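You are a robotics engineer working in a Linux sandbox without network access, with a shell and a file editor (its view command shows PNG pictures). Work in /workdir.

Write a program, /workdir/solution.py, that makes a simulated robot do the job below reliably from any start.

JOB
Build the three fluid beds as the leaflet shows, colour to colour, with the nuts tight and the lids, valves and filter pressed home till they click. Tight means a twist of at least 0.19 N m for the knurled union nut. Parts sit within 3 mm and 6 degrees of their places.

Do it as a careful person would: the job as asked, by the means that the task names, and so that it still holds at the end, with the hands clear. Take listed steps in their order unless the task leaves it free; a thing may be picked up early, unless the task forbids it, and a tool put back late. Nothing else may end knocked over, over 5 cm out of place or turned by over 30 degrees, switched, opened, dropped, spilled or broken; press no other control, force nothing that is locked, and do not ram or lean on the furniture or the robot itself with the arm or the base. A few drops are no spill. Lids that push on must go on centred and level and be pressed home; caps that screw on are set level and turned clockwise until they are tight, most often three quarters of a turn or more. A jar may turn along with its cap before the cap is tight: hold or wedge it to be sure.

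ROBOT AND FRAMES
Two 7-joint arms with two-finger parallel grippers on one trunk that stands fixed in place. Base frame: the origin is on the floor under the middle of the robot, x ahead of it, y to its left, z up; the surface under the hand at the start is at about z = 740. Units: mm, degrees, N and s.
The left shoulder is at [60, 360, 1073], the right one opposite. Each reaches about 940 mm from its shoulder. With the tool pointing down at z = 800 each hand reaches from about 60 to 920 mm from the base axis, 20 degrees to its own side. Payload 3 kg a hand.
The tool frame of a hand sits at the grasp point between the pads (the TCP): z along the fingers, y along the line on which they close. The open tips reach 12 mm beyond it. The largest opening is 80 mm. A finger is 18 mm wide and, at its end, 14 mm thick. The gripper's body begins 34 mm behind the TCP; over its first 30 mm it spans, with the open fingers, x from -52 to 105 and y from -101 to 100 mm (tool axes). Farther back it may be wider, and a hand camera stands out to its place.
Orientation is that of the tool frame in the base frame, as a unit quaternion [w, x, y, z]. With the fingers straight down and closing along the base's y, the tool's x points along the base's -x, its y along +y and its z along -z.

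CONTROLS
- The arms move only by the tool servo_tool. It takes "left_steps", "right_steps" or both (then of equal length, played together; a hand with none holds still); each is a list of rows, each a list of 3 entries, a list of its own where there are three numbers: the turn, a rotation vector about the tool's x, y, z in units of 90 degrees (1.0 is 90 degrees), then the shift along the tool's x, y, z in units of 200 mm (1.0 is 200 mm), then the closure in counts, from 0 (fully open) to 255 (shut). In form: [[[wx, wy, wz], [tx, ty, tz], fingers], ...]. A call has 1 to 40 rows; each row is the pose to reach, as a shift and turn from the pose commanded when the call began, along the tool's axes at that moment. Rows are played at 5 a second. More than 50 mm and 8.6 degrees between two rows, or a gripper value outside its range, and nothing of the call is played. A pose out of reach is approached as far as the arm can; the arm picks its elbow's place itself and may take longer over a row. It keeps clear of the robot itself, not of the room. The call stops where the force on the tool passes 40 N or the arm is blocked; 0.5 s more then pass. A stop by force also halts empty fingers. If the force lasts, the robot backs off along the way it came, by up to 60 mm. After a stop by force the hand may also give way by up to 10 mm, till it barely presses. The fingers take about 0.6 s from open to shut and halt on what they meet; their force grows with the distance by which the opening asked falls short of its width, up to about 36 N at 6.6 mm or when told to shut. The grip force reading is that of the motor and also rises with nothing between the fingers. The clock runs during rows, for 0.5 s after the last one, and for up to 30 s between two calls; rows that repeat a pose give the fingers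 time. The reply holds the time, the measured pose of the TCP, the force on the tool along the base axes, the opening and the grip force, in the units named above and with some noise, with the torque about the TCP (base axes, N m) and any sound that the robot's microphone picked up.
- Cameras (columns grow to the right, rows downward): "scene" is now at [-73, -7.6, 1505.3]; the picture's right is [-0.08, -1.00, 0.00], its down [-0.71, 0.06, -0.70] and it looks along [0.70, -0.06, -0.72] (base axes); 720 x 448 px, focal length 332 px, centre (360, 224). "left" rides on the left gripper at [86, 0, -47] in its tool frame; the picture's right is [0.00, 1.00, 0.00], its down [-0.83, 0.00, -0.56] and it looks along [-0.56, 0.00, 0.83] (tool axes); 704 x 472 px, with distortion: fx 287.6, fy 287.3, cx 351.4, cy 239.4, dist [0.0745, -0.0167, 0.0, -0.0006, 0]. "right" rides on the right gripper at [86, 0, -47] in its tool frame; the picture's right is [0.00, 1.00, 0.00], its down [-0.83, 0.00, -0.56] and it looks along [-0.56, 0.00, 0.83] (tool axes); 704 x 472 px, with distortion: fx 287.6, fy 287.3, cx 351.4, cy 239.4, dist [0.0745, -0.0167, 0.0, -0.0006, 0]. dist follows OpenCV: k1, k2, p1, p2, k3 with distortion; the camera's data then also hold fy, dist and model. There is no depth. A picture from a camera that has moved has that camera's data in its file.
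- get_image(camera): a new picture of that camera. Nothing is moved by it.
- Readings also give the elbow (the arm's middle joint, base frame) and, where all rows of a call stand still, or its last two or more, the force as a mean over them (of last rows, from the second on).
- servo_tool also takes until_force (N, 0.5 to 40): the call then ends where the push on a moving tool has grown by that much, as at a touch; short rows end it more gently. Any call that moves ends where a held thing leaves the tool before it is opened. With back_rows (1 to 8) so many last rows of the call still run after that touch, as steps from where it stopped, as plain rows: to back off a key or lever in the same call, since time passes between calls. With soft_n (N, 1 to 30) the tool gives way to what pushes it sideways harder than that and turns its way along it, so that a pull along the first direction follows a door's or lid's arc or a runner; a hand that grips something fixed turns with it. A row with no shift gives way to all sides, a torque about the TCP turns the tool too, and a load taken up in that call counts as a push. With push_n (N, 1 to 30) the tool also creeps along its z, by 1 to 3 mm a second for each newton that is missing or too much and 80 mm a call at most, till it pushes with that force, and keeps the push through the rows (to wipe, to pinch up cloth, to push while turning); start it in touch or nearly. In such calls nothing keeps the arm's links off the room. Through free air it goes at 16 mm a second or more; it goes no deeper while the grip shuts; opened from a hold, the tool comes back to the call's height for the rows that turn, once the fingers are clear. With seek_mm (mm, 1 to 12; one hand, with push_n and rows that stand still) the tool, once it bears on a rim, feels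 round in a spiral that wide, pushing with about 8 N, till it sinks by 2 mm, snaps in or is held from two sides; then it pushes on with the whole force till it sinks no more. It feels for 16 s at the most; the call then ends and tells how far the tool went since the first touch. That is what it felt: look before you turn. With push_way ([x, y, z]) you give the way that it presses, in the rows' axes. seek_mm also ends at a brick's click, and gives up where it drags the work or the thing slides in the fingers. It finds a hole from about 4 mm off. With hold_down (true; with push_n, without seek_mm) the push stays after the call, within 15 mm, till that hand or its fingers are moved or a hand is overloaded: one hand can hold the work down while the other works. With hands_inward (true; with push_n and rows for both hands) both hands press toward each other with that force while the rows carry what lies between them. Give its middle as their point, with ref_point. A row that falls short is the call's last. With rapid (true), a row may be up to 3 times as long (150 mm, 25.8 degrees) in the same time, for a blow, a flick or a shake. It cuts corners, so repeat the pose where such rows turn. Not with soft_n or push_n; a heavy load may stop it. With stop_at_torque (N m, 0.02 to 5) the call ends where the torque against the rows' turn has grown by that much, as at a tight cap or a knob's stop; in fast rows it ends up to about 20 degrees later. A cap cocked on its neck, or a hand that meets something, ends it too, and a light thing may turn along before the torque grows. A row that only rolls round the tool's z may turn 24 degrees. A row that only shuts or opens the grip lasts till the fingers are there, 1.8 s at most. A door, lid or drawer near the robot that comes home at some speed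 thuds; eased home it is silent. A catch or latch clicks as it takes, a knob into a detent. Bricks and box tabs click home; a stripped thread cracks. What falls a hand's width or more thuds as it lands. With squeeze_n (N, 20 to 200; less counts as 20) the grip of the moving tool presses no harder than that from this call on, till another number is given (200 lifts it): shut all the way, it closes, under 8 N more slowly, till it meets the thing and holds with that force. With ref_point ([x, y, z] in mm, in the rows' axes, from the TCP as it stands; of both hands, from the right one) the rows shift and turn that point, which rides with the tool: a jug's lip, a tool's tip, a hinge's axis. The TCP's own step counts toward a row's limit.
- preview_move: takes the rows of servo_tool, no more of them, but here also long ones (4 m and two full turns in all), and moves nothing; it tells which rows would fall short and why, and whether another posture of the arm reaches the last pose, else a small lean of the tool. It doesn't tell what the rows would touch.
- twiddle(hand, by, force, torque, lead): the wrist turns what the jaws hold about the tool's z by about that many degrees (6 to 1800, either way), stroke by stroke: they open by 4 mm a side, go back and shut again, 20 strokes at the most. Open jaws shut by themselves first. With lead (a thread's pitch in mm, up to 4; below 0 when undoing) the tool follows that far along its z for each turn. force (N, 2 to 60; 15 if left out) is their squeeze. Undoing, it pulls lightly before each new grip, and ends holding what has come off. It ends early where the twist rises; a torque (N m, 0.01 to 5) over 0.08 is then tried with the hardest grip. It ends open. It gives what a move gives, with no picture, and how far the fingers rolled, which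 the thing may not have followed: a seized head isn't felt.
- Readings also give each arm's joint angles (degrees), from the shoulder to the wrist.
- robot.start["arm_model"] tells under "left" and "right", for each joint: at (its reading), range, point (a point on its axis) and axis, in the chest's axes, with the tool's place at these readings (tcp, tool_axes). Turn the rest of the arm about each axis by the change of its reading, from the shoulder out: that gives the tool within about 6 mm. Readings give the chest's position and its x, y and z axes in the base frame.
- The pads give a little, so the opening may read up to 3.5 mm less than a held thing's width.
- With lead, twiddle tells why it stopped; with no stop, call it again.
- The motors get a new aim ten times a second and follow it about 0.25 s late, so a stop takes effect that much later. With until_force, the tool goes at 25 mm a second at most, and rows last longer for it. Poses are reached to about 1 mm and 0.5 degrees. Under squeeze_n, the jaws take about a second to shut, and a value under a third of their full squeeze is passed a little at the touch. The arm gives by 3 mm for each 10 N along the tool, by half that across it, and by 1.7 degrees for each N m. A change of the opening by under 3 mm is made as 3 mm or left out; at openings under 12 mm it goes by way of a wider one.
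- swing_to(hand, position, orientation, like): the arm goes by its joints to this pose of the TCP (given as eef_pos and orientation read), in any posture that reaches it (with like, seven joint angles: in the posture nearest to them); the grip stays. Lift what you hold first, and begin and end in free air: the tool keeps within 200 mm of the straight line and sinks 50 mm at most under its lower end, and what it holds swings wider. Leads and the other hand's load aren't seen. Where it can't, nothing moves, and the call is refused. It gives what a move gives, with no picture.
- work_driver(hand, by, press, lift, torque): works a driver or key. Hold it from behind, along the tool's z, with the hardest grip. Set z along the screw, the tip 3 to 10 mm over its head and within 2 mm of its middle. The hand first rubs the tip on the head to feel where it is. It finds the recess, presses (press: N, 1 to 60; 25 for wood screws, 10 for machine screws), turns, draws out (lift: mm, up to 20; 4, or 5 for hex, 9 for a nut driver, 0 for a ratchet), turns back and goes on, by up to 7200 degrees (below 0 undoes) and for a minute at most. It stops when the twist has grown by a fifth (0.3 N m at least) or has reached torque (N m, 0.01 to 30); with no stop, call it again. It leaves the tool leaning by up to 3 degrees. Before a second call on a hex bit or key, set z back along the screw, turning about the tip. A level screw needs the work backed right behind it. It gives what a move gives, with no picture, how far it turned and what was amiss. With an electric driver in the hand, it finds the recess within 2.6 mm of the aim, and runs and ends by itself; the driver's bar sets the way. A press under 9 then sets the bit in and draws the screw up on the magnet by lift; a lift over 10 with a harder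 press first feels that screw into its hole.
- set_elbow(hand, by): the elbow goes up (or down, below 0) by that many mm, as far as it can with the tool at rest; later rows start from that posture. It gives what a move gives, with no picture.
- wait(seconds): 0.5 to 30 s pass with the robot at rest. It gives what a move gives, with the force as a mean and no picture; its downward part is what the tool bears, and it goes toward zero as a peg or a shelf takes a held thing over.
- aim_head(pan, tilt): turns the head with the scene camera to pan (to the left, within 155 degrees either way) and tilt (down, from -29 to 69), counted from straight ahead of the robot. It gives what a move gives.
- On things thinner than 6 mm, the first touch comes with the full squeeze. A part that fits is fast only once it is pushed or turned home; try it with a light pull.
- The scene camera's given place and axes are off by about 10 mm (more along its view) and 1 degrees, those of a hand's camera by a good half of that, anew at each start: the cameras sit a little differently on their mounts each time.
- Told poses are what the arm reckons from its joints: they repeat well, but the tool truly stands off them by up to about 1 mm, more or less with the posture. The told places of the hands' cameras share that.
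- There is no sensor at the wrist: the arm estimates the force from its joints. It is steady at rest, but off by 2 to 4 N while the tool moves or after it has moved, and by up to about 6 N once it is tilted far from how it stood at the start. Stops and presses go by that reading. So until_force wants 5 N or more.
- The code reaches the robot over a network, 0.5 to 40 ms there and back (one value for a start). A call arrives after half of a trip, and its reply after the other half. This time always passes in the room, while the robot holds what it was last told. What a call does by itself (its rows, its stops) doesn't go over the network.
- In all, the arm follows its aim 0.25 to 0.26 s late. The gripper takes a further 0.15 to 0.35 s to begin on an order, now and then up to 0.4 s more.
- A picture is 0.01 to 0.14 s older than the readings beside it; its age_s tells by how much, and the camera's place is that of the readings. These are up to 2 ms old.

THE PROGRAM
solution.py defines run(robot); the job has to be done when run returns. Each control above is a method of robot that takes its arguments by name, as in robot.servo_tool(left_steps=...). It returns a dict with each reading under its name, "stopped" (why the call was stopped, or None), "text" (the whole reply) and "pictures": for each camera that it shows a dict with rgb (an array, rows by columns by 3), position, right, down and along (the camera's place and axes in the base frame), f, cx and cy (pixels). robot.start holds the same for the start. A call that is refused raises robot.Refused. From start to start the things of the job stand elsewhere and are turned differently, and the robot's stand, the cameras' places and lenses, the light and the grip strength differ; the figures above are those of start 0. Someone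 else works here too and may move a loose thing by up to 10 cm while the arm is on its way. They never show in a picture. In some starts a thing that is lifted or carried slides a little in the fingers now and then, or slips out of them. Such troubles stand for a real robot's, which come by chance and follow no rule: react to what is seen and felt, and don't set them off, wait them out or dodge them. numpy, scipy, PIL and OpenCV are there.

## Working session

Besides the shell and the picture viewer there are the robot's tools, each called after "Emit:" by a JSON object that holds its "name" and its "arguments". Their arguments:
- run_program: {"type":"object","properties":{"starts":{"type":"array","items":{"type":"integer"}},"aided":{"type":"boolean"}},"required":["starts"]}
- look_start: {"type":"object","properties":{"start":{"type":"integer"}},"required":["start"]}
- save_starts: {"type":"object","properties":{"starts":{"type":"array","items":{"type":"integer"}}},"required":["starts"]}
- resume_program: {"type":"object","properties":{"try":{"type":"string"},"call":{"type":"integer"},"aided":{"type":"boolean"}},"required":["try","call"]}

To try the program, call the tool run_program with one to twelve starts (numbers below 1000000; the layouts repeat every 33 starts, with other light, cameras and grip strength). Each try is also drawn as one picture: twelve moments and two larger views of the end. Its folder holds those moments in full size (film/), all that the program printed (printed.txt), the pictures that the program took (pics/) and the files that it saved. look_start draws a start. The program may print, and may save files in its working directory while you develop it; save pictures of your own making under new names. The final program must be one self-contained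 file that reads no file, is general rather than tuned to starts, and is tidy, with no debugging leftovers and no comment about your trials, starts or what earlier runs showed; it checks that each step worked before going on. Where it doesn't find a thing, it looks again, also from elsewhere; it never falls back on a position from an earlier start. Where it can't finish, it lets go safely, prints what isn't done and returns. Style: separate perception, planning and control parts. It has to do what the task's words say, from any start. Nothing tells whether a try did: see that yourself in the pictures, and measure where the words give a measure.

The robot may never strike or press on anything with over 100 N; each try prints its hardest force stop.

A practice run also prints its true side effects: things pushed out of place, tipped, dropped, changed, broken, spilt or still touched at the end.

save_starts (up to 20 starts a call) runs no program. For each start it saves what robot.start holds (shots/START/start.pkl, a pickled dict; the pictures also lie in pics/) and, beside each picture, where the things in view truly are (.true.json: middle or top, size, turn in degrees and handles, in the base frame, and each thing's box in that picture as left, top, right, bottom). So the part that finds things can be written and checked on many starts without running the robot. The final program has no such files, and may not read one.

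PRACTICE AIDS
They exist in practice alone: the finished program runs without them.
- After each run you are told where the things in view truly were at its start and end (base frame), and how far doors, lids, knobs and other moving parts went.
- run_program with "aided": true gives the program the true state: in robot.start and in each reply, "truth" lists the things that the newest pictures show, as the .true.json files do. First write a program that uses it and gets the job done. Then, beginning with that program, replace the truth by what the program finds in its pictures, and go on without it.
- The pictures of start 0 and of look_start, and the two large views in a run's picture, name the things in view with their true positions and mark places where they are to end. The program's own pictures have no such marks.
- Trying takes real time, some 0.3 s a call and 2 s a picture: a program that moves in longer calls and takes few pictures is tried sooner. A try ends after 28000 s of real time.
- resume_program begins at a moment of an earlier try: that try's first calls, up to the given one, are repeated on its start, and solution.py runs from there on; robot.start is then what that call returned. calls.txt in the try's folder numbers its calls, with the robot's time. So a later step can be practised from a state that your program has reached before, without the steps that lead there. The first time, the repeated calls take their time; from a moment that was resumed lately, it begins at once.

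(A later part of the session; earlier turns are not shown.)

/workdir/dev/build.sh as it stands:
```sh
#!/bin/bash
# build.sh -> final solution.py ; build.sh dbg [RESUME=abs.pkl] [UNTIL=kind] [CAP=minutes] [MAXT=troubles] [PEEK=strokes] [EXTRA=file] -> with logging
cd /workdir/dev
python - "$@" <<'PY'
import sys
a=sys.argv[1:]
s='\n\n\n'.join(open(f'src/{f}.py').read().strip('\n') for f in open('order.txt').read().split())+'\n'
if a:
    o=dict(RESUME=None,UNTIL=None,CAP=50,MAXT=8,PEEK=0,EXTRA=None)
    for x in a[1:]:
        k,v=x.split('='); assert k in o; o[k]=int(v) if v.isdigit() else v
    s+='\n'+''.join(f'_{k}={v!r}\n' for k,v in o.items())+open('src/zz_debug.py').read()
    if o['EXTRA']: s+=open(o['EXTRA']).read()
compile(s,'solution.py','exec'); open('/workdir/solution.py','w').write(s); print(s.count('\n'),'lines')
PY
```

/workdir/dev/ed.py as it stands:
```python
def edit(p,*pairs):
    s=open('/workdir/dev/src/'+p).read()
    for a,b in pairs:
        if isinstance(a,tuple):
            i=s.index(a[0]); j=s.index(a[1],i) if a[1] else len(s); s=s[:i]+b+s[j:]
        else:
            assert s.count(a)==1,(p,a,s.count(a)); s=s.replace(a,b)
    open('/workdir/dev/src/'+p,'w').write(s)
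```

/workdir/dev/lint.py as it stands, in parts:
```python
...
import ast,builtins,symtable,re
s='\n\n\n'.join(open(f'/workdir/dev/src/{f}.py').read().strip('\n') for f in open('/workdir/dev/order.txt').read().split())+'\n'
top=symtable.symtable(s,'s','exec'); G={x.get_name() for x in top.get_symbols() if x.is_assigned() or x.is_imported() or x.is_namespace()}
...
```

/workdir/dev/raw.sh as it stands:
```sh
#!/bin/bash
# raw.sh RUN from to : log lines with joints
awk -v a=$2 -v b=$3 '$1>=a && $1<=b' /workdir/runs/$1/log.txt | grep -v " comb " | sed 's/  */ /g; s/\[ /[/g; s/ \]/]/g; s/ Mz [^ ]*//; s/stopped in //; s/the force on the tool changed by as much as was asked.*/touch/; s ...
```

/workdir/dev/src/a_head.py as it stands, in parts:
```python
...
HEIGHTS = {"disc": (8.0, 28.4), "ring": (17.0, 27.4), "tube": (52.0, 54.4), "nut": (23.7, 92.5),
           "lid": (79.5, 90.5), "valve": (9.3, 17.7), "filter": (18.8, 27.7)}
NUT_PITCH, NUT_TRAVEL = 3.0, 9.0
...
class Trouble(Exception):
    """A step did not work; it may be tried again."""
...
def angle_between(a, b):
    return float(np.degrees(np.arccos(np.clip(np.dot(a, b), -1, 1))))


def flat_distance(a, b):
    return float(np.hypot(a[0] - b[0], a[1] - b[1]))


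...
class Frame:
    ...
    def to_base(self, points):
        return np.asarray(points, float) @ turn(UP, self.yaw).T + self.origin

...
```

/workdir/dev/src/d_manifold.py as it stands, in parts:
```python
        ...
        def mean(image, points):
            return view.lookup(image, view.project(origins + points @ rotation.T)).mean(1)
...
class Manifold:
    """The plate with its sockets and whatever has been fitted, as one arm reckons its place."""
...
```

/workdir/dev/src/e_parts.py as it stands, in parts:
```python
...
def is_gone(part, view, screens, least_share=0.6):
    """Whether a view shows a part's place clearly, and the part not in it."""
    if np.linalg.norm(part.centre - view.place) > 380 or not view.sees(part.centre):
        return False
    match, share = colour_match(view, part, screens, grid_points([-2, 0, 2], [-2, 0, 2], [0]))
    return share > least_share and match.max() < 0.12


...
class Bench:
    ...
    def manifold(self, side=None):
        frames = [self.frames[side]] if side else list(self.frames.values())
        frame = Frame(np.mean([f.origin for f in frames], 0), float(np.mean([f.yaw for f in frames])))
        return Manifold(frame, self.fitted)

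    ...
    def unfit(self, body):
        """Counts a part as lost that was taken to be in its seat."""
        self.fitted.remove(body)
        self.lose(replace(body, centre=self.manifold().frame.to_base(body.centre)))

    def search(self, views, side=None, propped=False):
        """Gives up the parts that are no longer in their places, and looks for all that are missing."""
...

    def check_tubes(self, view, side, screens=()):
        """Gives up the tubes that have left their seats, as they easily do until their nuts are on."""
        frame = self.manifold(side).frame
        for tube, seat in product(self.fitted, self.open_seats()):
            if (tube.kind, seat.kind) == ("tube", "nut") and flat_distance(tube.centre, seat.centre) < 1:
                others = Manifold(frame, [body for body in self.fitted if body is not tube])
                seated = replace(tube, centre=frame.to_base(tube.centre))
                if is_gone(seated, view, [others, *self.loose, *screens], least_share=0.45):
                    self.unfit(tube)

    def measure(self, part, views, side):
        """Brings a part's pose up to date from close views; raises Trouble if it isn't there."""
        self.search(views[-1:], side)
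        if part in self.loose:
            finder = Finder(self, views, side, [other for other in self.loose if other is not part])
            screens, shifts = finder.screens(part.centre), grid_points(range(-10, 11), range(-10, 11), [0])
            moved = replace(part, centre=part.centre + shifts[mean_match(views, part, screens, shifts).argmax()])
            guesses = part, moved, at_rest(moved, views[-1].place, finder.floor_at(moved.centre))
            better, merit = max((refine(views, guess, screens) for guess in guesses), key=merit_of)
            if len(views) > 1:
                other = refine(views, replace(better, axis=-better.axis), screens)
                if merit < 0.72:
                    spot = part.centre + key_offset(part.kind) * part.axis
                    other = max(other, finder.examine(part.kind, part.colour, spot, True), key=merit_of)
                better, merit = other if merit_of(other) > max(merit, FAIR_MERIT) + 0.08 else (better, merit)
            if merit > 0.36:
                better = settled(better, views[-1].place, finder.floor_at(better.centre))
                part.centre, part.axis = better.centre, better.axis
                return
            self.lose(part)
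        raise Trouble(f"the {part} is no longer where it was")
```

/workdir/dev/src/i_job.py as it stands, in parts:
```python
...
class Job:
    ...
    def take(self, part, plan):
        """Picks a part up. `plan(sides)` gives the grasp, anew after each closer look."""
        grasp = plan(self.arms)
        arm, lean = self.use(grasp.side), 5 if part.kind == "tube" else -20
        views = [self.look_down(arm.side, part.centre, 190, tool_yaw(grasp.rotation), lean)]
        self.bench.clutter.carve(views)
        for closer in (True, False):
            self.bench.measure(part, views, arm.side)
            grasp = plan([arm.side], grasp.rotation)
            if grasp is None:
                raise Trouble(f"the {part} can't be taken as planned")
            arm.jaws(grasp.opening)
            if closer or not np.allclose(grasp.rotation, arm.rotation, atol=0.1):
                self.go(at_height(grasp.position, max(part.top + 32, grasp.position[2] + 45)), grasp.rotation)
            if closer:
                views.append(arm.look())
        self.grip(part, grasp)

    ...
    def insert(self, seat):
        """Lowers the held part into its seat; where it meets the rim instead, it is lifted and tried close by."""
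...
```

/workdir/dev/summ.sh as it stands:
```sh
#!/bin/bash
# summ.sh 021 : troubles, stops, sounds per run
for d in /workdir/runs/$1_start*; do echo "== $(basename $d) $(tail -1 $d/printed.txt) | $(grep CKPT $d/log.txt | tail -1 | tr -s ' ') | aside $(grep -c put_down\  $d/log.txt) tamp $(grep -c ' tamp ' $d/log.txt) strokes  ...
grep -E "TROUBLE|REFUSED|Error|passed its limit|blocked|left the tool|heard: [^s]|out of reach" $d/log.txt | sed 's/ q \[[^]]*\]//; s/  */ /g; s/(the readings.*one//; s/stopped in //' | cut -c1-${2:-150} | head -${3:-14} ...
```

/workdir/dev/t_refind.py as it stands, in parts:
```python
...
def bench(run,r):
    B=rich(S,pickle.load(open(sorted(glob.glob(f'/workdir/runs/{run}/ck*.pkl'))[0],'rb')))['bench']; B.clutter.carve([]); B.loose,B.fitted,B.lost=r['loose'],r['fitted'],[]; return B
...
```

```bash
cd /workdir; awk '$1>=467' runs/035_start40/log.txt | grep -E "KNOCK|TROUBLE|seen|inhand|held|limit|tamp|put_down" | sed 's/  */ /g' | cut -c1-170 | head -30; dev/raw.sh 035_start40 177 184; grep -E "KNOCK|TROUBLE|NOWAY" runs/035_start18/log.txt | cut -c1-120
```

```text
 472 869 held purple tube [ 1.7 -0. 8.3] t97 h0 left yaw 15 lean 10 open 62
 472 869 put_down
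 490 915 held purple tube [-1.1 0. 4. ] t133 h-180 left yaw 0 lean -45 open 52
 490 915 put_down
 504 944 held purple tube [-0.5 0. 21.4] t180 h0 left yaw -60 lean 0 open 52
 507 948 inhand purple tube [-0.5 0. 21.4] -> [ 0.5 -0.4 20.8] swing 0.2 tilt 0.6 true [626.0, 80.0, 845.0] tilt 0 err [-0.4 -1.1 0.9]
 519 963 seen purple tube [625.9 79.2 819.6] t0 h-35 rise -0.2 true [627.0, 79.0, 820.0] tilt 0 err [-1.1 0.2 -0.4]
 535 988 held nut [ 0.2 -0. 14.1] t180 h-180 right yaw 45 lean 0 open 71
 538 993 inhand nut [ 0.2 -0. 14.1] -> [-0. -0.2 14.5] swing 0.2 tilt 0.2 true [629.0, 80.0, 884.0] tilt 0 err [-0.5 0.7 1.2]
 547 1007 seen nut [627.1 80.2 801.6] t2 h-122 rise -0.0 true [627.0, 80.0, 801.0] tilt 0 err [0.1 0.2 0.6]
 551 1015 . servo r 6 [641.1 78.5 861.3] F [-1.1 1.9 0.8] Mz -0.06 w 10.0 q [33 45 5 83 -6 50 41] STOP stopped in row 6 (right hand): the force on the tool passed its lim
 552 1016 KNOCKED purple tube
 563 1034 held nut [ 0.2 0. 14.2] t180 h-180 right yaw 30 lean 0 open 71
 566 1039 inhand nut [ 0.2 0. 14.2] -> [ 0.2 -0.6 14.4] swing 0.2 tilt 0.5 true [629.0, -16.0, 883.0] tilt 1 err [-0.2 -0. 1.1]
 575 1053 seen nut [626.9 -14.8 801.8] t2 h22 rise 0.1 true [627.0, -15.0, 801.0] tilt 0 err [-0.1 0.2 0.8]
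 585 1070 held nut [-0. 0. 15.] t180 h-0 right yaw 15 lean 0 open 71
 588 1075 inhand nut [-0. 0. 15.] -> [-0.2 -0.6 14.9] swing 0.3 tilt 0.5 true [629.0, -112.0, 883.0] tilt 0 err [-0.2 1. 1.4]
 595 1087 seen nut [ 626.6 -109.7 801.7] t2 h26 rise 0.0 true [627.0, -110.0, 801.0] tilt 0 err [-0.4 0.3 0.7]
177 . servo l 3 [860.5 225. 799.5] F [1.3 -3.1 0.7] w 19.0 q [-1 63 14 66 1 36 -43] 
178 . servo l 10 until_f [860.5 224.7 755.1] F [-0.2 -2.3 1.6] w 19.0 q [-1 69 14 62 1 34 -43] 
179 . servo l 3 [860.7 224.8 756.3] F [-0.2 -2. 0.9] w 19.0 q [-1 69 14 62 1 34 -43] 
180 . servo l 3 [859.7 224.5 755.7] F [-0.2 -2.4 1.5] w 19.0 q [-1 69 14 62 1 34 -43] 
181 . servo l 2 [860.6 225.3 758.4] F [0.4 -1.7 3.2] w 7.0 q [-1 69 14 63 1 34 -43] STOP row 1 (left hand): the force on the tool passed its limit at 40 N (the readings a
182 . servo l 3 until_f [860.4 224.7 787.9] F [1.1 -2.7 0.] w 3.9 q [-1 65 14 66 1 35 -42] 
182 held ring [4.9 18.5 13.8] t160 h180 left yaw -45 lean 20 open 19
182 put_down
183 . servo l 31 [426.2 86.3 785.6] F [0.8 -1.3 -0.3] w 3.9 q [76 28 -24 149 42 -8 13] 
184 . servo l 10 until_f [425.9 85.9 759.8] F [0.9 -2.7 1.6] w 3.9 q [68 32 -16 147 40 -12 14] STOP row 10 (left hand): touch
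 110    177      TROUBLE the disc is no longer where it was
 234    397      TROUBLE the right arm was stopped: stopped in row 16 (right hand): the held thing left the tool; the co
 323    558   KNOCKED purple tube
 354    623      TROUBLE the purple tube has left its seat
 366    645      TROUBLE the purple tube is not in its seat
 454    812   NOWAY 0 s
 457    815   NOWAY 0 s
```

```bash
cd /workdir/dev; cat > /tmp/e.py <<'E'
import sys; sys.path.insert(0,'/workdir/dev')
from ed import edit
edit('e_parts.py',
(('    def check_tubes','    def measure('),'''    def check_tubes(self, view, side, screens=()):
        """Gives up the tubes that have left their seats, as they easily do until their nuts are screwed down."""
        frame = self.manifold(side).frame
        for tube in [body for body in self.fitted if body.kind == "tube"]:
            nuts = [body for body in self.fitted if body.kind == "nut" and flat_distance(body.centre, tube.centre) < 1]
            others = [Manifold(frame, [body for body in self.fitted if body is not tube]), *self.loose, *screens]
            if (all(nut.centre[2] > HEIGHTS["nut"][0] + NUT_TRAVEL / 2 for nut in nuts)
                    and is_gone(replace(tube, centre=frame.to_base(tube.centre)), view, others, least_share=0.45)):
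                for body in nuts + [tube]:
                    self.unfit(body)

'''))
edit('i_job.py',
('''            self.bench.measure(part, views, arm.side)
            grasp = plan([arm.side], grasp.rotation)
            if grasp is None:
                raise Trouble(f"the {part} can't be taken as planned")
''','''            before = replace(part)
            self.bench.measure(part, views, arm.side)
            moved, better = part.centre - before.centre, plan([arm.side], grasp.rotation)
            if not better and (np.linalg.norm(moved) > 2 or angle_between(part.axis, before.axis) > 5):
                raise Trouble(f"the {part} can't be taken as planned")
            grasp = better or replace(grasp, position=grasp.position + moved)
'''))
E
python /tmp/e.py; python lint.py; cp -r src bak/src_run036; ./build.sh dbg CAP=150 MAXT=30
```

```text
long lines []
2621 lines
```

Emit:
{"name": "run_program", "arguments": {"starts": [20,21,22,23,24,25]}}

```text
start 20: the program ran to its end; ended at 2134 s after 1271 calls; force stops 0; side effects: none; picture: runs/036_start20/film.png
truly, at the start (base frame, mm): porous disc middle [623.0, 225.0, 745.0], turned -62.0 degrees; sealing ring middle [787.0, 270.0, 744.0], turned -136.0 degrees; powder tube middle [642.0, -400.0, 771.0], turned -98.0 degrees; porous disc middle [513.0, 300.0, 745.0], turned -136.0 degrees; sealing ring middle [456.0, 126.0, 744.0], turned -155.0 degrees; powder tube middle [861.0, -330.0, 771.0], turned 67.0 degrees; porous disc middle [761.0, 382.0, 745.0], turned -128.0 degrees; sealing ring middle [694.0, 132.0, 744.0], turned -136.0 degrees; powder tube middle [567.0, -376.0, 771.0], turned -77.0 degrees; knurled union nut middle [443.0, -283.0, 749.0], turned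 21.0 degrees; dust lid middle [787.0, 174.0, 747.0], turned 172.0 degrees; needle valve middle [460.0, 60.0, 748.0], turned -175.0 degrees; knurled union nut middle [541.0, -245.0, 749.0], turned -4.0 degrees; dust lid middle [586.0, 389.0, 747.0], turned 124.0 degrees; needle valve middle [712.0, 260.0, 748.0], turned 102.0 degrees; knurled union nut middle [511.0, -149.0, 749.0], turned -50.0 degrees
truly, at the end (base frame, mm): powder tube middle [626.0, 129.0, 820.0], turned -112.0 degrees; powder tube middle [627.0, 35.0, 820.0], turned 36.0 degrees; powder tube middle [627.0, -61.0, 820.0], turned -92.0 degrees; knurled union nut middle [627.0, -60.0, 792.0], turned 39.0 degrees; dust lid middle [626.0, 129.0, 847.0], turned -113.0 degrees; needle valve middle [563.0, 35.0, 777.0], turned 169.0 degrees; knurled union nut middle [627.0, 35.0, 792.0], turned 12.0 degrees; dust lid middle [627.0, 35.0, 847.0], turned 140.0 degrees; needle valve middle [563.0, 130.0, 777.0], turned 169.0 degrees; knurled union nut middle [627.0, 130.0, 792.0], turned -50.0 degrees; dust lid middle [627.0, -61.0, 847.0], turned 144.0 degrees; needle valve middle [563.0, -60.0, 777.0], turned 178.0 degrees; air filter middle [593.0, -123.0, 787.0], turned -121.0 degrees
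Trying again: the green tube is no longer where it was.
The three fluid beds are built.
real 2843 cpu 463

start 21: the program ran to its end; ended at 2415 s after 1398 calls; force stops 0; side effects: none; picture: runs/036_start21/film.png
truly, at the start (base frame, mm): porous disc middle [425.0, 260.0, 745.0], turned -166.0 degrees; sealing ring middle [665.0, 444.0, 744.0], turned 10.0 degrees; powder tube middle [741.0, -113.0, 771.0], turned -9.0 degrees; porous disc middle [546.0, 148.0, 745.0], turned -64.0 degrees; sealing ring middle [770.0, 143.0, 744.0], turned 147.0 degrees; powder tube middle [860.0, -224.0, 771.0], turned -140.0 degrees; porous disc middle [822.0, 398.0, 745.0], turned -106.0 degrees; sealing ring middle [710.0, 336.0, 744.0], turned -78.0 degrees; powder tube middle [462.0, -260.0, 771.0], turned 3.0 degrees; knurled union nut middle [591.0, -204.0, 749.0], turned 31.0 degrees; dust lid middle [847.0, 144.0, 747.0], turned 111.0 degrees; needle valve middle [758.0, 209.0, 748.0], turned 86.0 degrees; knurled union nut middle [507.0, -43.0, 749.0], turned 136.0 degrees; dust lid middle [544.0, 284.0, 747.0], turned -61.0 degrees; needle valve middle [684.0, -354.0, 748.0], turned 76.0 degrees; knurled union nut middle [900.0, -381.0, 749.0], turned -144.0 degrees
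truly, at the end (base frame, mm): powder tube middle [677.0, 130.0, 820.0], turned -54.0 degrees; powder tube middle [677.0, 35.0, 820.0], turned 146.0 degrees; powder tube middle [677.0, -60.0, 820.0], turned -26.0 degrees; knurled union nut middle [677.0, 35.0, 792.0], turned 46.0 degrees; dust lid middle [677.0, 130.0, 847.0], turned -158.0 degrees; needle valve middle [613.0, 130.0, 777.0], turned 169.0 degrees; knurled union nut middle [677.0, 130.0, 792.0], turned 121.0 degrees; dust lid middle [677.0, 35.0, 847.0], turned -31.0 degrees; needle valve middle [613.0, -60.0, 777.0], turned 143.0 degrees; knurled union nut middle [677.0, -60.0, 792.0], turned -159.0 degrees; dust lid middle [677.0, -60.0, 847.0], turned -108.0 degrees; needle valve middle [613.0, 35.0, 777.0], turned 143.0 degrees; air filter middle [643.0, -123.0, 787.0], turned -169.0 degrees
The three fluid beds are built.
real 3299 cpu 542

start 22: the program ran to its end; ended at 2238 s after 1370 calls; force stops 0; side effects: none; picture: runs/036_start22/film.png
truly, at the start (base frame, mm): porous disc middle [628.0, 396.0, 745.0], turned 163.0 degrees; sealing ring middle [710.0, 367.0, 744.0], turned -2.0 degrees; powder tube middle [684.0, -290.0, 771.0], turned 59.0 degrees; porous disc middle [569.0, 116.0, 745.0], turned -168.0 degrees; sealing ring middle [655.0, 293.0, 744.0], turned -21.0 degrees; powder tube middle [521.0, -421.0, 771.0], turned -133.0 degrees; porous disc middle [907.0, 329.0, 745.0], turned -158.0 degrees; sealing ring middle [406.0, 238.0, 744.0], turned -102.0 degrees; powder tube middle [599.0, -238.0, 771.0], turned -166.0 degrees; knurled union nut middle [421.0, -302.0, 749.0], turned 17.0 degrees; dust lid middle [760.0, 144.0, 747.0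], turned 137.0 degrees; needle valve middle [923.0, 264.0, 748.0], turned 8.0 degrees; knurled union nut middle [880.0, -388.0, 749.0], turned 47.0 degrees; dust lid middle [767.0, 269.0, 747.0], turned -104.0 degrees; needle valve middle [661.0, 195.0, 748.0], turned 158.0 degrees; knurled union nut middle [518.0, -138.0, 749.0], turned -150.0 degrees
truly, at the end (base frame, mm): powder tube middle [677.0, 130.0, 820.0], turned 30.0 degrees; powder tube middle [676.0, 36.0, 820.0], turned -178.0 degrees; powder tube middle [677.0, -60.0, 820.0], turned 164.0 degrees; knurled union nut middle [677.0, 35.0, 792.0], turned 47.0 degrees; dust lid middle [677.0, 130.0, 847.0], turned 168.0 degrees; needle valve middle [613.0, 35.0, 777.0], turned 177.0 degrees; knurled union nut middle [677.0, -60.0, 792.0], turned 32.0 degrees; dust lid middle [676.0, 36.0, 847.0], turned -74.0 degrees; needle valve middle [613.0, 130.0, 777.0], turned 154.0 degrees; knurled union nut middle [677.0, 130.0, 792.0], turned -150.0 degrees; dust lid middle [677.0, -60.0, 847.0], turned -53.0 degrees; needle valve middle [613.0, -60.0, 777.0], turned -142.0 degrees; air filter middle [643.0, -123.0, 787.0], turned -180.0 degrees
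Trying again: the fingers met something beside the disc.
Trying again: the disc is no longer where it was.
The three fluid beds are built.
real 2921 cpu 431

start 23: the program ran to its end; ended at 2147 s after 1293 calls; force stops 0; side effects: none; picture: runs/036_start23/film.png
truly, at the start (base frame, mm): porous disc middle [512.0, 343.0, 745.0], turned 140.0 degrees; sealing ring middle [717.0, 115.0, 744.0], turned -97.0 degrees; powder tube middle [736.0, -442.0, 771.0], turned 63.0 degrees; porous disc middle [618.0, 168.0, 745.0], turned -135.0 degrees; sealing ring middle [731.0, 236.0, 744.0], turned 146.0 degrees; powder tube middle [682.0, -250.0, 771.0], turned 111.0 degrees; porous disc middle [649.0, 305.0, 745.0], turned 113.0 degrees; sealing ring middle [879.0, 297.0, 744.0], turned 55.0 degrees; powder tube middle [827.0, -379.0, 771.0], turned -25.0 degrees; knurled union nut middle [491.0, -393.0, 749.0], turned -19.0 degrees; dust lid middle [517.0, -50.0, 747.0], turned -132.0 degrees; needle valve middle [476.0, 47.0, 748.0], turned -99.0 degrees; knurled union nut middle [593.0, -233.0, 749.0], turned 5.0 degrees; dust lid middle [568.0, 262.0, 747.0], turned 134.0 degrees; needle valve middle [757.0, 249.0, 753.0], turned -10.0 degrees; knurled union nut middle [723.0, -340.0, 749.0], turned -5.0 degrees
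truly, at the end (base frame, mm): powder tube middle [627.0, 79.0, 820.0], turned 48.0 degrees; powder tube middle [627.0, -15.0, 820.0], turned 81.0 degrees; powder tube middle [627.0, -109.0, 820.0], turned -40.0 degrees; knurled union nut middle [627.0, -110.0, 792.0], turned 11.0 degrees; dust lid middle [627.0, 79.0, 847.0], turned 168.0 degrees; needle valve middle [563.0, -15.0, 777.0], turned -166.0 degrees; knurled union nut middle [627.0, 80.0, 792.0], turned -11.0 degrees; dust lid middle [627.0, -15.0, 847.0], turned 165.0 degrees; needle valve middle [563.0, 80.0, 777.0], turned -173.0 degrees; knurled union nut middle [627.0, -15.0, 792.0], turned 24.0 degrees; dust lid middle [627.0, -109.0, 847.0], turned -127.0 degrees; needle valve middle [563.0, -110.0, 777.0], turned -169.0 degrees; air filter middle [593.0, -173.0, 787.0], turned -140.0 degrees
The three fluid beds are built.
real 3077 cpu 548

start 24: the program ran to its end; ended at 2355 s after 1368 calls; force stops 0; side effects: none; picture: runs/036_start24/film.png
truly, at the start (base frame, mm): porous disc middle [728.0, 158.0, 745.0], turned 86.0 degrees; sealing ring middle [558.0, 516.0, 744.0], turned 40.0 degrees; powder tube middle [757.0, -209.0, 771.0], turned -171.0 degrees; porous disc middle [496.0, -10.0, 745.0], turned 63.0 degrees; sealing ring middle [390.0, 310.0, 744.0], turned -73.0 degrees; powder tube middle [863.0, -193.0, 771.0], turned -83.0 degrees; porous disc middle [701.0, 291.0, 745.0], turned 46.0 degrees; sealing ring middle [495.0, 260.0, 744.0], turned -66.0 degrees; powder tube middle [458.0, -134.0, 771.0], turned 5.0 degrees; knurled union nut middle [659.0, -139.0, 749.0], turned 136.0 degrees; dust lid middle [805.0, 163.0, 747.0], turned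 -5.0 degrees; needle valve middle [682.0, 48.0, 748.0], turned -126.0 degrees; knurled union nut middle [552.0, -207.0, 749.0], turned 30.0 degrees; dust lid middle [706.0, 529.0, 747.0], turned 21.0 degrees; needle valve middle [682.0, -221.0, 748.0], turned 141.0 degrees; knurled union nut middle [934.0, -279.0, 749.0], turned 118.0 degrees
truly, at the end (base frame, mm): powder tube middle [628.0, 180.0, 820.0], turned 159.0 degrees; powder tube middle [627.0, 85.0, 820.0], turned -174.0 degrees; powder tube middle [627.0, -10.0, 820.0], turned -41.0 degrees; knurled union nut middle [627.0, 180.0, 792.0], turned 121.0 degrees; dust lid middle [628.0, 180.0, 847.0], turned 11.0 degrees; needle valve middle [563.0, 85.0, 777.0], turned 139.0 degrees; knurled union nut middle [627.0, 85.0, 792.0], turned 45.0 degrees; dust lid middle [627.0, 85.0, 847.0], turned 111.0 degrees; needle valve middle [563.0, -10.0, 777.0], turned -180.0 degrees; knurled union nut middle [627.0, -10.0, 792.0], turned -46.0 degrees; dust lid middle [627.0, -10.0, 847.0], turned 19.0 degrees; needle valve middle [563.0, 180.0, 777.0], turned -103.0 degrees; air filter middle [593.0, -73.0, 787.0], turned -146.0 degrees
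Trying again: the valve can't be taken as planned.
The three fluid beds are built.
real 3123 cpu 502

start 25: the program ran to its end; ended at 2485 s after 1486 calls; force stops 0; side effects: none; picture: runs/036_start25/film.png
truly, at the start (base frame, mm): porous disc middle [478.0, 101.0, 745.0], turned -13.0 degrees; sealing ring middle [511.0, 237.0, 744.0], turned 142.0 degrees; powder tube middle [708.0, -382.0, 771.0], turned 22.0 degrees; porous disc middle [746.0, 206.0, 745.0], turned -79.0 degrees; sealing ring middle [833.0, 301.0, 744.0], turned 113.0 degrees; powder tube middle [739.0, -213.0, 771.0], turned 75.0 degrees; porous disc middle [726.0, 378.0, 745.0], turned 148.0 degrees; sealing ring middle [868.0, 53.0, 744.0], turned 105.0 degrees; powder tube middle [541.0, -375.0, 771.0], turned 110.0 degrees; knurled union nut middle [508.0, -148.0, 749.0], turned -91.0 degrees; dust lid middle [781.0, 108.0, 747.0], turned -16.0 degrees; needle valve middle [646.0, 143.0, 748.0], turned 170.0 degrees; knurled union nut middle [856.0, -306.0, 749.0], turned 34.0 degrees; dust lid middle [527.0, -5.0, 747.0], turned -6.0 degrees; needle valve middle [823.0, 14.0, 748.0], turned 54.0 degrees; knurled union nut middle [848.0, -405.0, 749.0], turned 15.0 degrees
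truly, at the end (base frame, mm): powder tube middle [677.0, 80.0, 820.0], turned 7.0 degrees; powder tube middle [677.0, -16.0, 820.0], turned 44.0 degrees; powder tube middle [677.0, -110.0, 820.0], turned 95.0 degrees; knurled union nut middle [677.0, 80.0, 792.0], turned -89.0 degrees; dust lid middle [677.0, 80.0, 847.0], turned 29.0 degrees; needle valve middle [613.0, 80.0, 777.0], turned 169.0 degrees; knurled union nut middle [677.0, -15.0, 792.0], turned 50.0 degrees; dust lid middle [677.0, -16.0, 847.0], turned -111.0 degrees; needle valve middle [613.0, -15.0, 777.0], turned -71.0 degrees; knurled union nut middle [677.0, -110.0, 792.0], turned 45.0 degrees; dust lid middle [677.0, -110.0, 847.0], turned -3.0 degrees; needle valve middle [613.0, -110.0, 777.0], turned 168.0 degrees; air filter middle [643.0, -173.0, 787.0], turned -107.0 degrees
Trying again: the left arm was stopped: stopped in row 13 (left hand): the held thing left the tool; the commanded pose is now the measured one.
Trying again: the ring doesn't go into its seat.
The three fluid beds are built.
real 3212 cpu 474
```

```bash
cd /workdir; cat dev/tw.sh; for n in 20 21 22 23 24 25; do echo "$n snaps: $(grep -o 'heard.*' runs/036_start$n/log.txt | cut -c1-40 | sort | uniq -c | tr -s ' ' | tr '\n' ';')"; done; dev/summ.sh 036 170 8; cat dev/t_nut.py
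```

```text
#!/bin/bash
# torque readings per nut
awk '/ tighten nut/{printf "\n%s tighten %s %s:", $1,$6,$7; n=0; s=""} / twist /{n++; s=s" "int($4*10+0.5)} / inspect nut/&&n{printf " n=%d ...%s", n, substr(s,length(s)-70); n=0} /seen nut/&&t{printf " | %s", substr($0,index($0,"rise"),48)} / tighten nut/{t=1} / lid/{t=0}' /workdir/runs/$1/log.txt; echo
20 snaps:  7 heard: snap;
21 snaps:  7 heard: snap;
22 snaps:  7 heard: snap;
23 snaps:  7 heard: snap;
24 snaps:  7 heard: snap;
25 snaps:  7 heard: snap;
== 036_start20 real 2843 cpu 463 | 1267 2127 CKPT 19 3 | aside 0 tamp 0 strokes 194
 222 368 TROUBLE the green tube is no longer where it was
== 036_start21 real 3299 cpu 542 | 1394 2407 CKPT 19 3 | aside 0 tamp 2 strokes 207
== 036_start22 real 2921 cpu 431 | 1366 2230 CKPT 19 3 | aside 0 tamp 0 strokes 203
 77 108 TROUBLE the fingers met something beside the disc
 80 111 TROUBLE the disc is no longer where it was
== 036_start23 real 3077 cpu 548 | 1289 2141 CKPT 19 3 | aside 0 tamp 0 strokes 197
 355 617 REFUSED swing_to it found no way there; nothing moved
== 036_start24 real 3123 cpu 502 | 1364 2348 CKPT 19 3 | aside 0 tamp 0 strokes 198
1245 2127 TROUBLE the valve can't be taken as planned
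== 036_start25 real 3212 cpu 474 | 1482 2478 CKPT 19 3 | aside 0 tamp 0 strokes 201
 139 208 . servo l 15 [678.6 66.9 833.8] F [ 0.2 -0.7 0.7] Mz -0.02 w 0.0 STOP row 13 (left hand): the held thing left the tool; the commanded pose is now the measured on
 140 210 TROUBLE the left arm was stopped: row 13 (left hand): the held thing left the tool; the commanded pose is now the measured one
 147 218 TROUBLE the ring is not in its seat
 260 360 TROUBLE the ring doesn't go into its seat
import re,glob,sys,pickle,numpy as np
for run in sorted(glob.glob(f'/workdir/runs/{sys.argv[1]}')):
    L=open(run+'/log.txt').read().split('\n'); S=[]; w=None; ends=[]
    for l in L:
        if ' tighten nut' in l: S.append([]); ends.append(l.split()[0])
        m=re.search(r' w ([\d.]+) q',l)
        if m and S:
            if 'stop_at' in l: S[-1].append(w-float(m[1]))
            w=float(m[1])
    Y={}
    for f in sorted(glob.glob(run+'/v*.pkl')):
        r=pickle.load(open(f,'rb'))
        for t in r['truth']:
            if 'nut' in t['name'] and 790<t['centre'][2]<803 and r['tag']=='inspect': 
                y=Y.setdefault(round(t['centre'][1]/5)*5,[]); e=(t['yaw'],t['centre'][2])
                if not y or y[-1]!=e: y.append(e)
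    print(run[14:],{k:[int((v[0][0]-a+180)%360-180) for a,z in v[1:]][-4:] for k,v in Y.items()})
    for e,s in zip(ends,S):
        if len(s)>3: print('  ',e,len(s),'free max',np.round(np.sort(s[:-7])[-3:],1),'last',np.round(s[-7:],1))
```

View /workdir/runs/036_start25/film.png

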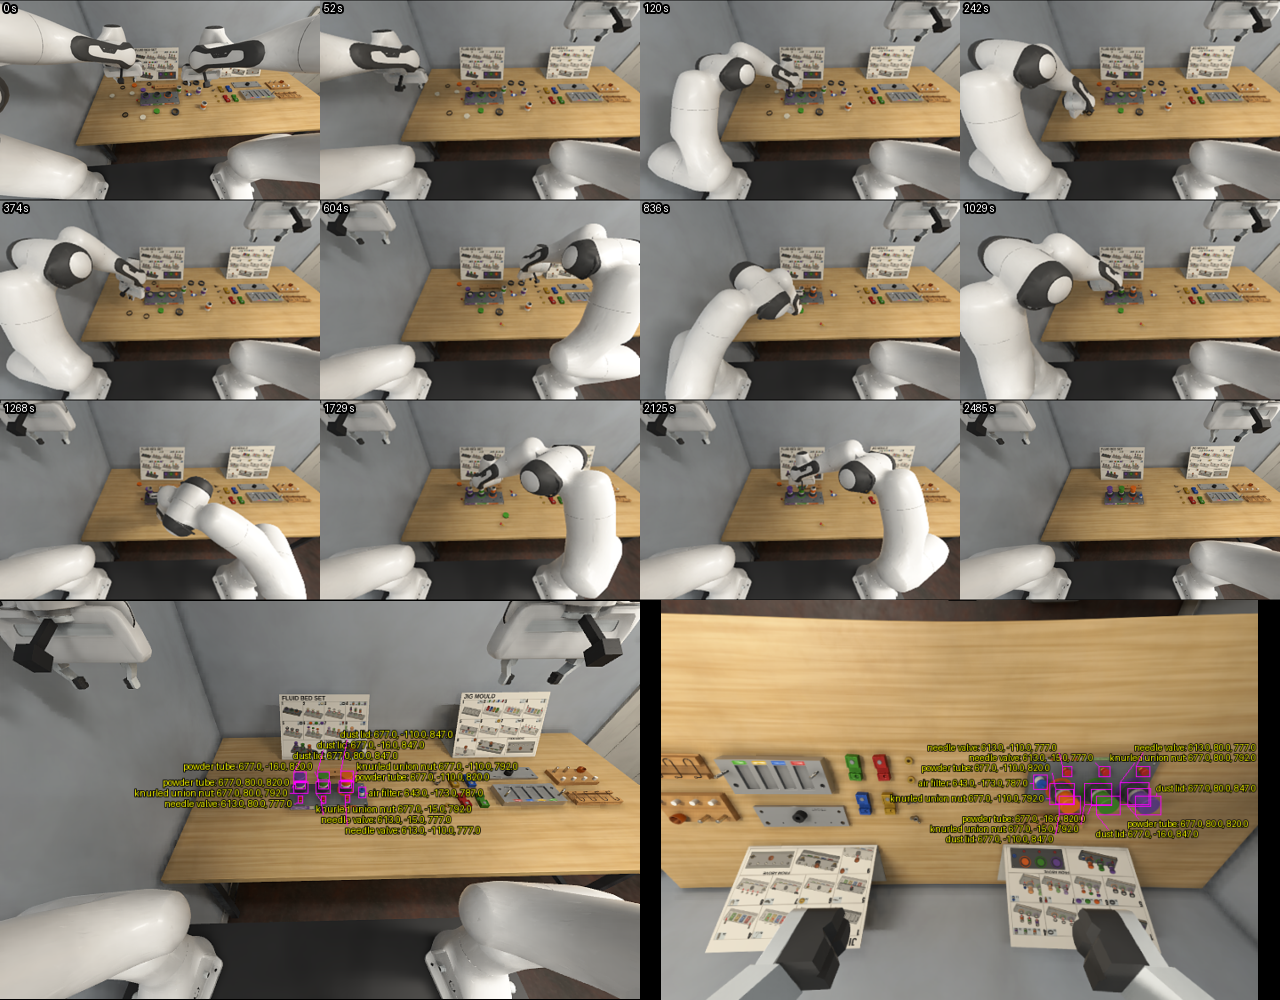

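```bash
cd /workdir; cat > dev/tq.py <<'E'
import re,glob,sys,numpy as np
for run in sorted(glob.glob(f'/workdir/runs/{sys.argv[1]}_start*')):
    S=[]
    for l in open(run+'/log.txt'):
        if ' tighten nut' in l: S.append([])
        if m:=re.search(r' twist (\S+)',l): S[-1].append(float(m[1]))
    print(run[14:],open(run+'/log.txt').read().count('heard: snap'),'snaps',' | '.join(f'n={len(s)} free {np.median(s[:-14] or [0]):.2f} end {np.mean(s[-8:]):.2f}' for s in S if s))
E
python dev/tq.py 036; awk '$1>=139 && $1<=300' runs/036_start25/log.txt | grep -E -v "\. servo|\. swing|look |find_missing|persist|CKPT|line_up|measure|check " | sed 's/  */ /g' | cut -c1-140 | head -40; dev/raw.sh 036_start25 165 260 | grep until_f | cut -c1-75 | head -28
```

```text
036_start20 7 snaps n=38 free 0.12 end 0.50 | n=110 free 0.05 end 0.49 | n=46 free 0.07 end 0.41
036_start21 7 snaps n=45 free -0.08 end 0.50 | n=117 free 0.02 end 0.32 | n=45 free 0.09 end 0.50
036_start22 7 snaps n=45 free 0.17 end 0.49 | n=119 free 0.02 end 0.33 | n=39 free 0.10 end 0.48
036_start23 7 snaps n=45 free 0.01 end 0.50 | n=110 free 0.08 end 0.50 | n=42 free -0.10 end 0.40
036_start24 7 snaps n=41 free -0.03 end 0.46 | n=112 free -0.01 end 0.35 | n=45 free 0.05 end 0.50
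036_start25 7 snaps n=45 free 0.04 end 0.43 | n=111 free -0.04 end 0.40 | n=45 free -0.10 end 0.50
 140 210 inspect ring [ 0. 95. 17.] t0 h0
 147 218 TROUBLE the ring is not in its seat
 147 218 look_round [679.3 85. 821.2]
 153 229 fit ring [ 0. 95. 17.] t0 h0
 153 229 take ring [528. 269.2 747.7] t12 h55 
 155 235 -> ring [529. 269.4 747.5] t11 h60 
 158 239 -> ring [529. 269.5 748. ] t12 h59 
 158 239 grip ring [529. 269.5 748. ] t12 h59 
 162 247 held ring [ 0.2 -18.5 12.5] t168 h180 left yaw 59 lean 0 open 19
 162 247 insert ring [ 0. 95. 17.] t0 h0
 165 253 inhand ring [ 0.2 -18.5 12.5] -> [ 0.6 -18.8 12.6] swing 0.0 tilt 0.1 
 165 253 lined aim [677. 79.5 791.1] nominal [676.2 79.4 784.3] depth 3.6
 260 360 TROUBLE the ring doesn't go into its seat
 261 362 put_down
 265 371 fit ring [ 0. 95. 17.] t0 h0
 265 371 take ring [509.9 237.2 743.6] t0 h-12 
 268 375 -> ring [509.9 236.9 743.3] t0 h0 
 271 380 -> ring [510.3 236.8 743.3] t0 h0 
 271 380 grip ring [510.3 236.8 743.3] t0 h0 
 277 390 held ring [ -0.2 -18.5 12.2] t180 h-0 left yaw -30 lean 0 open 19
 277 390 insert ring [ 0. 95. 17.] t0 h0
 280 394 inhand ring [ -0.2 -18.5 12.2] -> [ -0.3 -18.5 12.1] swing 0.1 tilt 0.2 
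 280 394 lined aim [676.9 79.6 791.5] nominal [676.2 79.4 784.3] depth 3.3
 284 399 inspect ring [ 0. 95. 17.] t0 h0
 287 403 seen ring [676.2 79.4 784.5] t1 h-86 rise 0.2 
 287 403 fit ring [ 0. 0. 17.] t0 h0
 287 403 take ring [477.6 104.8 743.4] t0 h-101 
 289 406 -> ring [477.5 104.4 743.3] t0 h0 
 292 410 -> ring [477.6 104.6 743.3] t0 h0 
 292 410 grip ring [477.6 104.6 743.3] t0 h0 
 297 419 held ring [ -0.1 -18.5 12.8] t180 h180 left yaw -45 lean 0 open 19
 297 419 insert ring [ 0. 0. 17.] t0 h0
 300 423 inhand ring [ -0.1 -18.5 12.8] -> [ -0.1 -18.6 12.7] swing 0.1 tilt 0.2 
 300 423 lined aim [676.5 -15.2 790.9] nominal [676.5 -15.6 784.3] depth 3.9
167 . servo l 5 until_f [675.2 97.8 805.7] F [0.1 -0.1 3.9] w 6.2 q [26 39 
172 . servo l 5 until_f [674.6 97.8 805.7] F [0.7 -1. 3.6] w 6.2 q [27 39 -
175 . servo l 5 until_f [676.6 98.1 805.8] F [-2.8 1.5 4.6] w 6.2 q [26 39 
180 . servo l 5 until_f [674.4 98.6 805.5] F [0.9 1.2 6.5] w 6.2 q [27 39 -
183 . servo l 5 until_f [675.9 98.7 805.8] F [-1.2 0.2 3.6] w 6.2 q [27 39 
187 . servo l 5 until_f [674.2 98.4 805.5] F [0.3 -1.1 5.5] w 6.2 q [26 39 
192 . servo l 5 until_f [673.8 98.1 805.9] F [2.8 -0.1 4.6] w 6.2 q [27 39 
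197 . servo l 5 until_f [673.7 97.9 806.] F [1.2 -1.2 3.9] w 6.2 q [27 39 -
201 . servo l 5 until_f [673.7 97.8 805.5] F [1.8 -0.8 4.2] w 6.2 q [26 39 
206 . servo l 5 until_f [671.8 98.8 807.4] F [-0.4 -0.5 0.1] w 6.2 q [27 38
211 . servo l 5 until_f [674.1 98.6 805.7] F [-0.2 -1.7 4.7] w 6.2 q [27 39
216 . servo l 5 until_f [677.2 98.4 806.9] F [-1.3 -1.6 6.9] w 6.2 q [26 39
220 . servo l 5 until_f [675.8 98.8 805.6] F [-0.9 -0.3 4.2] w 6.2 q [26 39
223 . servo l 5 until_f [674. 98.8 806.2] F [2.4 -2.8 4.] w 6.2 q [27 39 -4
226 . servo l 5 until_f [673.6 97.3 806.2] F [2.5 -0.7 4.] w 6.2 q [27 39 -
231 . servo l 5 until_f [676.5 96.6 805.7] F [-1.1 0.1 4.5] w 6.2 q [27 39 
235 . servo l 5 until_f [672.1 97.6 807.2] F [0.3 -0.3 0.8] w 6.2 q [27 38 
238 . servo l 5 until_f [675.8 99.2 805.6] F [0.1 -0.4 3.4] w 6.2 q [26 39 
243 . servo l 5 until_f [673.6 98.7 806.4] F [2.2 -1.9 6.1] w 6.2 q [27 39 
248 . servo l 5 until_f [678.3 97.3 806.5] F [-0.7 -0.5 6.1] w 6.2 q [26 39
251 . servo l 5 until_f [675.3 99.2 805.7] F [2.6 -1.4 4.3] w 6.2 q [27 39 
254 . servo l 5 until_f [675.7 95.6 805.6] F [-0.6 0. 4.9] w 6.2 q [26 39 -
257 . servo l 5 until_f [677. 98.3 806.2] F [-1.8 -1. 4.5] w 6.2 q [27 39 -
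260 . servo l 5 until_f [678.4 98.6 807.3] F [0.2 -1. 0.8] w 6.2 q [26 39 -
```

```bash
cd /workdir; cat > dev/t_ins.py <<'E'
import re,glob,sys,numpy as np
R={}
for run in sorted(sum((glob.glob(f'/workdir/runs/{a}_start*') for a in sys.argv[1:]),[])):
    cur=None
    for l in open(run+'/log.txt'):
        if m:=re.search(r'inhand (?:\w+ )?(\w+) \[.*-> \[(.*?)\]',l): kind=m[1]; hz=float(m[2].split()[2])
        if m:=re.search(r'lined aim \[(.*?)\].*depth (\S+)',l): cur=dict(z=float(m[1].split()[2])+hz,d=float(m[2]),t=[],run=run[14:],n=l.split()[0]); R.setdefault(kind,[]).append(cur)
        elif cur and (m:=re.search(r'until_f \[(.*?)\] F \[(.*?)\]',l)): cur['t'].append(round(float(m[1].split()[2])-cur['z'],1))
        elif ' check ' in l or 'TROUBLE' in l: cur=None
for k,v in R.items():
    print(k,len(v),'touch counts',np.bincount([len(c['t']) for c in v]))
    if k in('disc','ring','tube'):
        print('  first-try z',np.percentile([c['t'][0] for c in v if len(c['t'])==1],[0,10,50,90,100]),'depth',np.percentile([c['d'] for c in v],[0,50,100]))
        for c in v:
            if len(c['t'])>1: print('   ',c['run'],c['n'],c['d'],c['t'][:12])
E
python dev/t_ins.py 029 032 033 035 036
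```

```text
disc 69 touch counts [ 0 66  3]
  first-try z [-0.4 -0.1  0.2  0.7  0.9] depth [3.8 4.7 6.8]
    029_start0 99 5.3 [3.9, 0.1]
    029_start0 148 5.0 [3.0, 0.0]
    029_start1 126 4.4 [3.2, -0.3]
ring 70 touch counts [ 0 69  0  0  0  0  0  0  0  0  0  0  0  0  0  0  0  0  0  0  0  0  0  0
  1]
  first-try z [-0.6 -0.2  0.2  0.8  1.4] depth [2.7 3.8 5.3]
    036_start25 165 3.6 [2.0, 2.0, 2.1, 1.8, 2.1, 1.8, 2.2, 2.3, 1.8, 3.7, 2.0, 3.2]
tube 70 touch counts [ 0 64  1  1  3  0  1]
  first-try z [-2.  -0.2  0.3  0.7  1.1] depth [2.4 2.4 2.4]
    029_start1 312 2.4 [1.6, 0.2]
    029_start9 357 2.4 [1.8, 3.1, 0.8]
    029_start9 384 2.4 [2.6, 3.5, 1.4, 1.1]
    033_start15 280 2.4 [1.9, 2.2, 2.7, 0.2]
    033_start15 336 2.4 [2.8, 4.3, 1.3, 1.4, 1.3, 1.0]
    035_start18 408 2.4 [2.1, 2.2, 2.9, 0.0]
nut 64 touch counts [ 0 64]
lid 57 touch counts [ 0 47 10]
valve 58 touch counts [ 2 52  4]
filter 19 touch counts [ 0 15  0  3  0  0  1]
```

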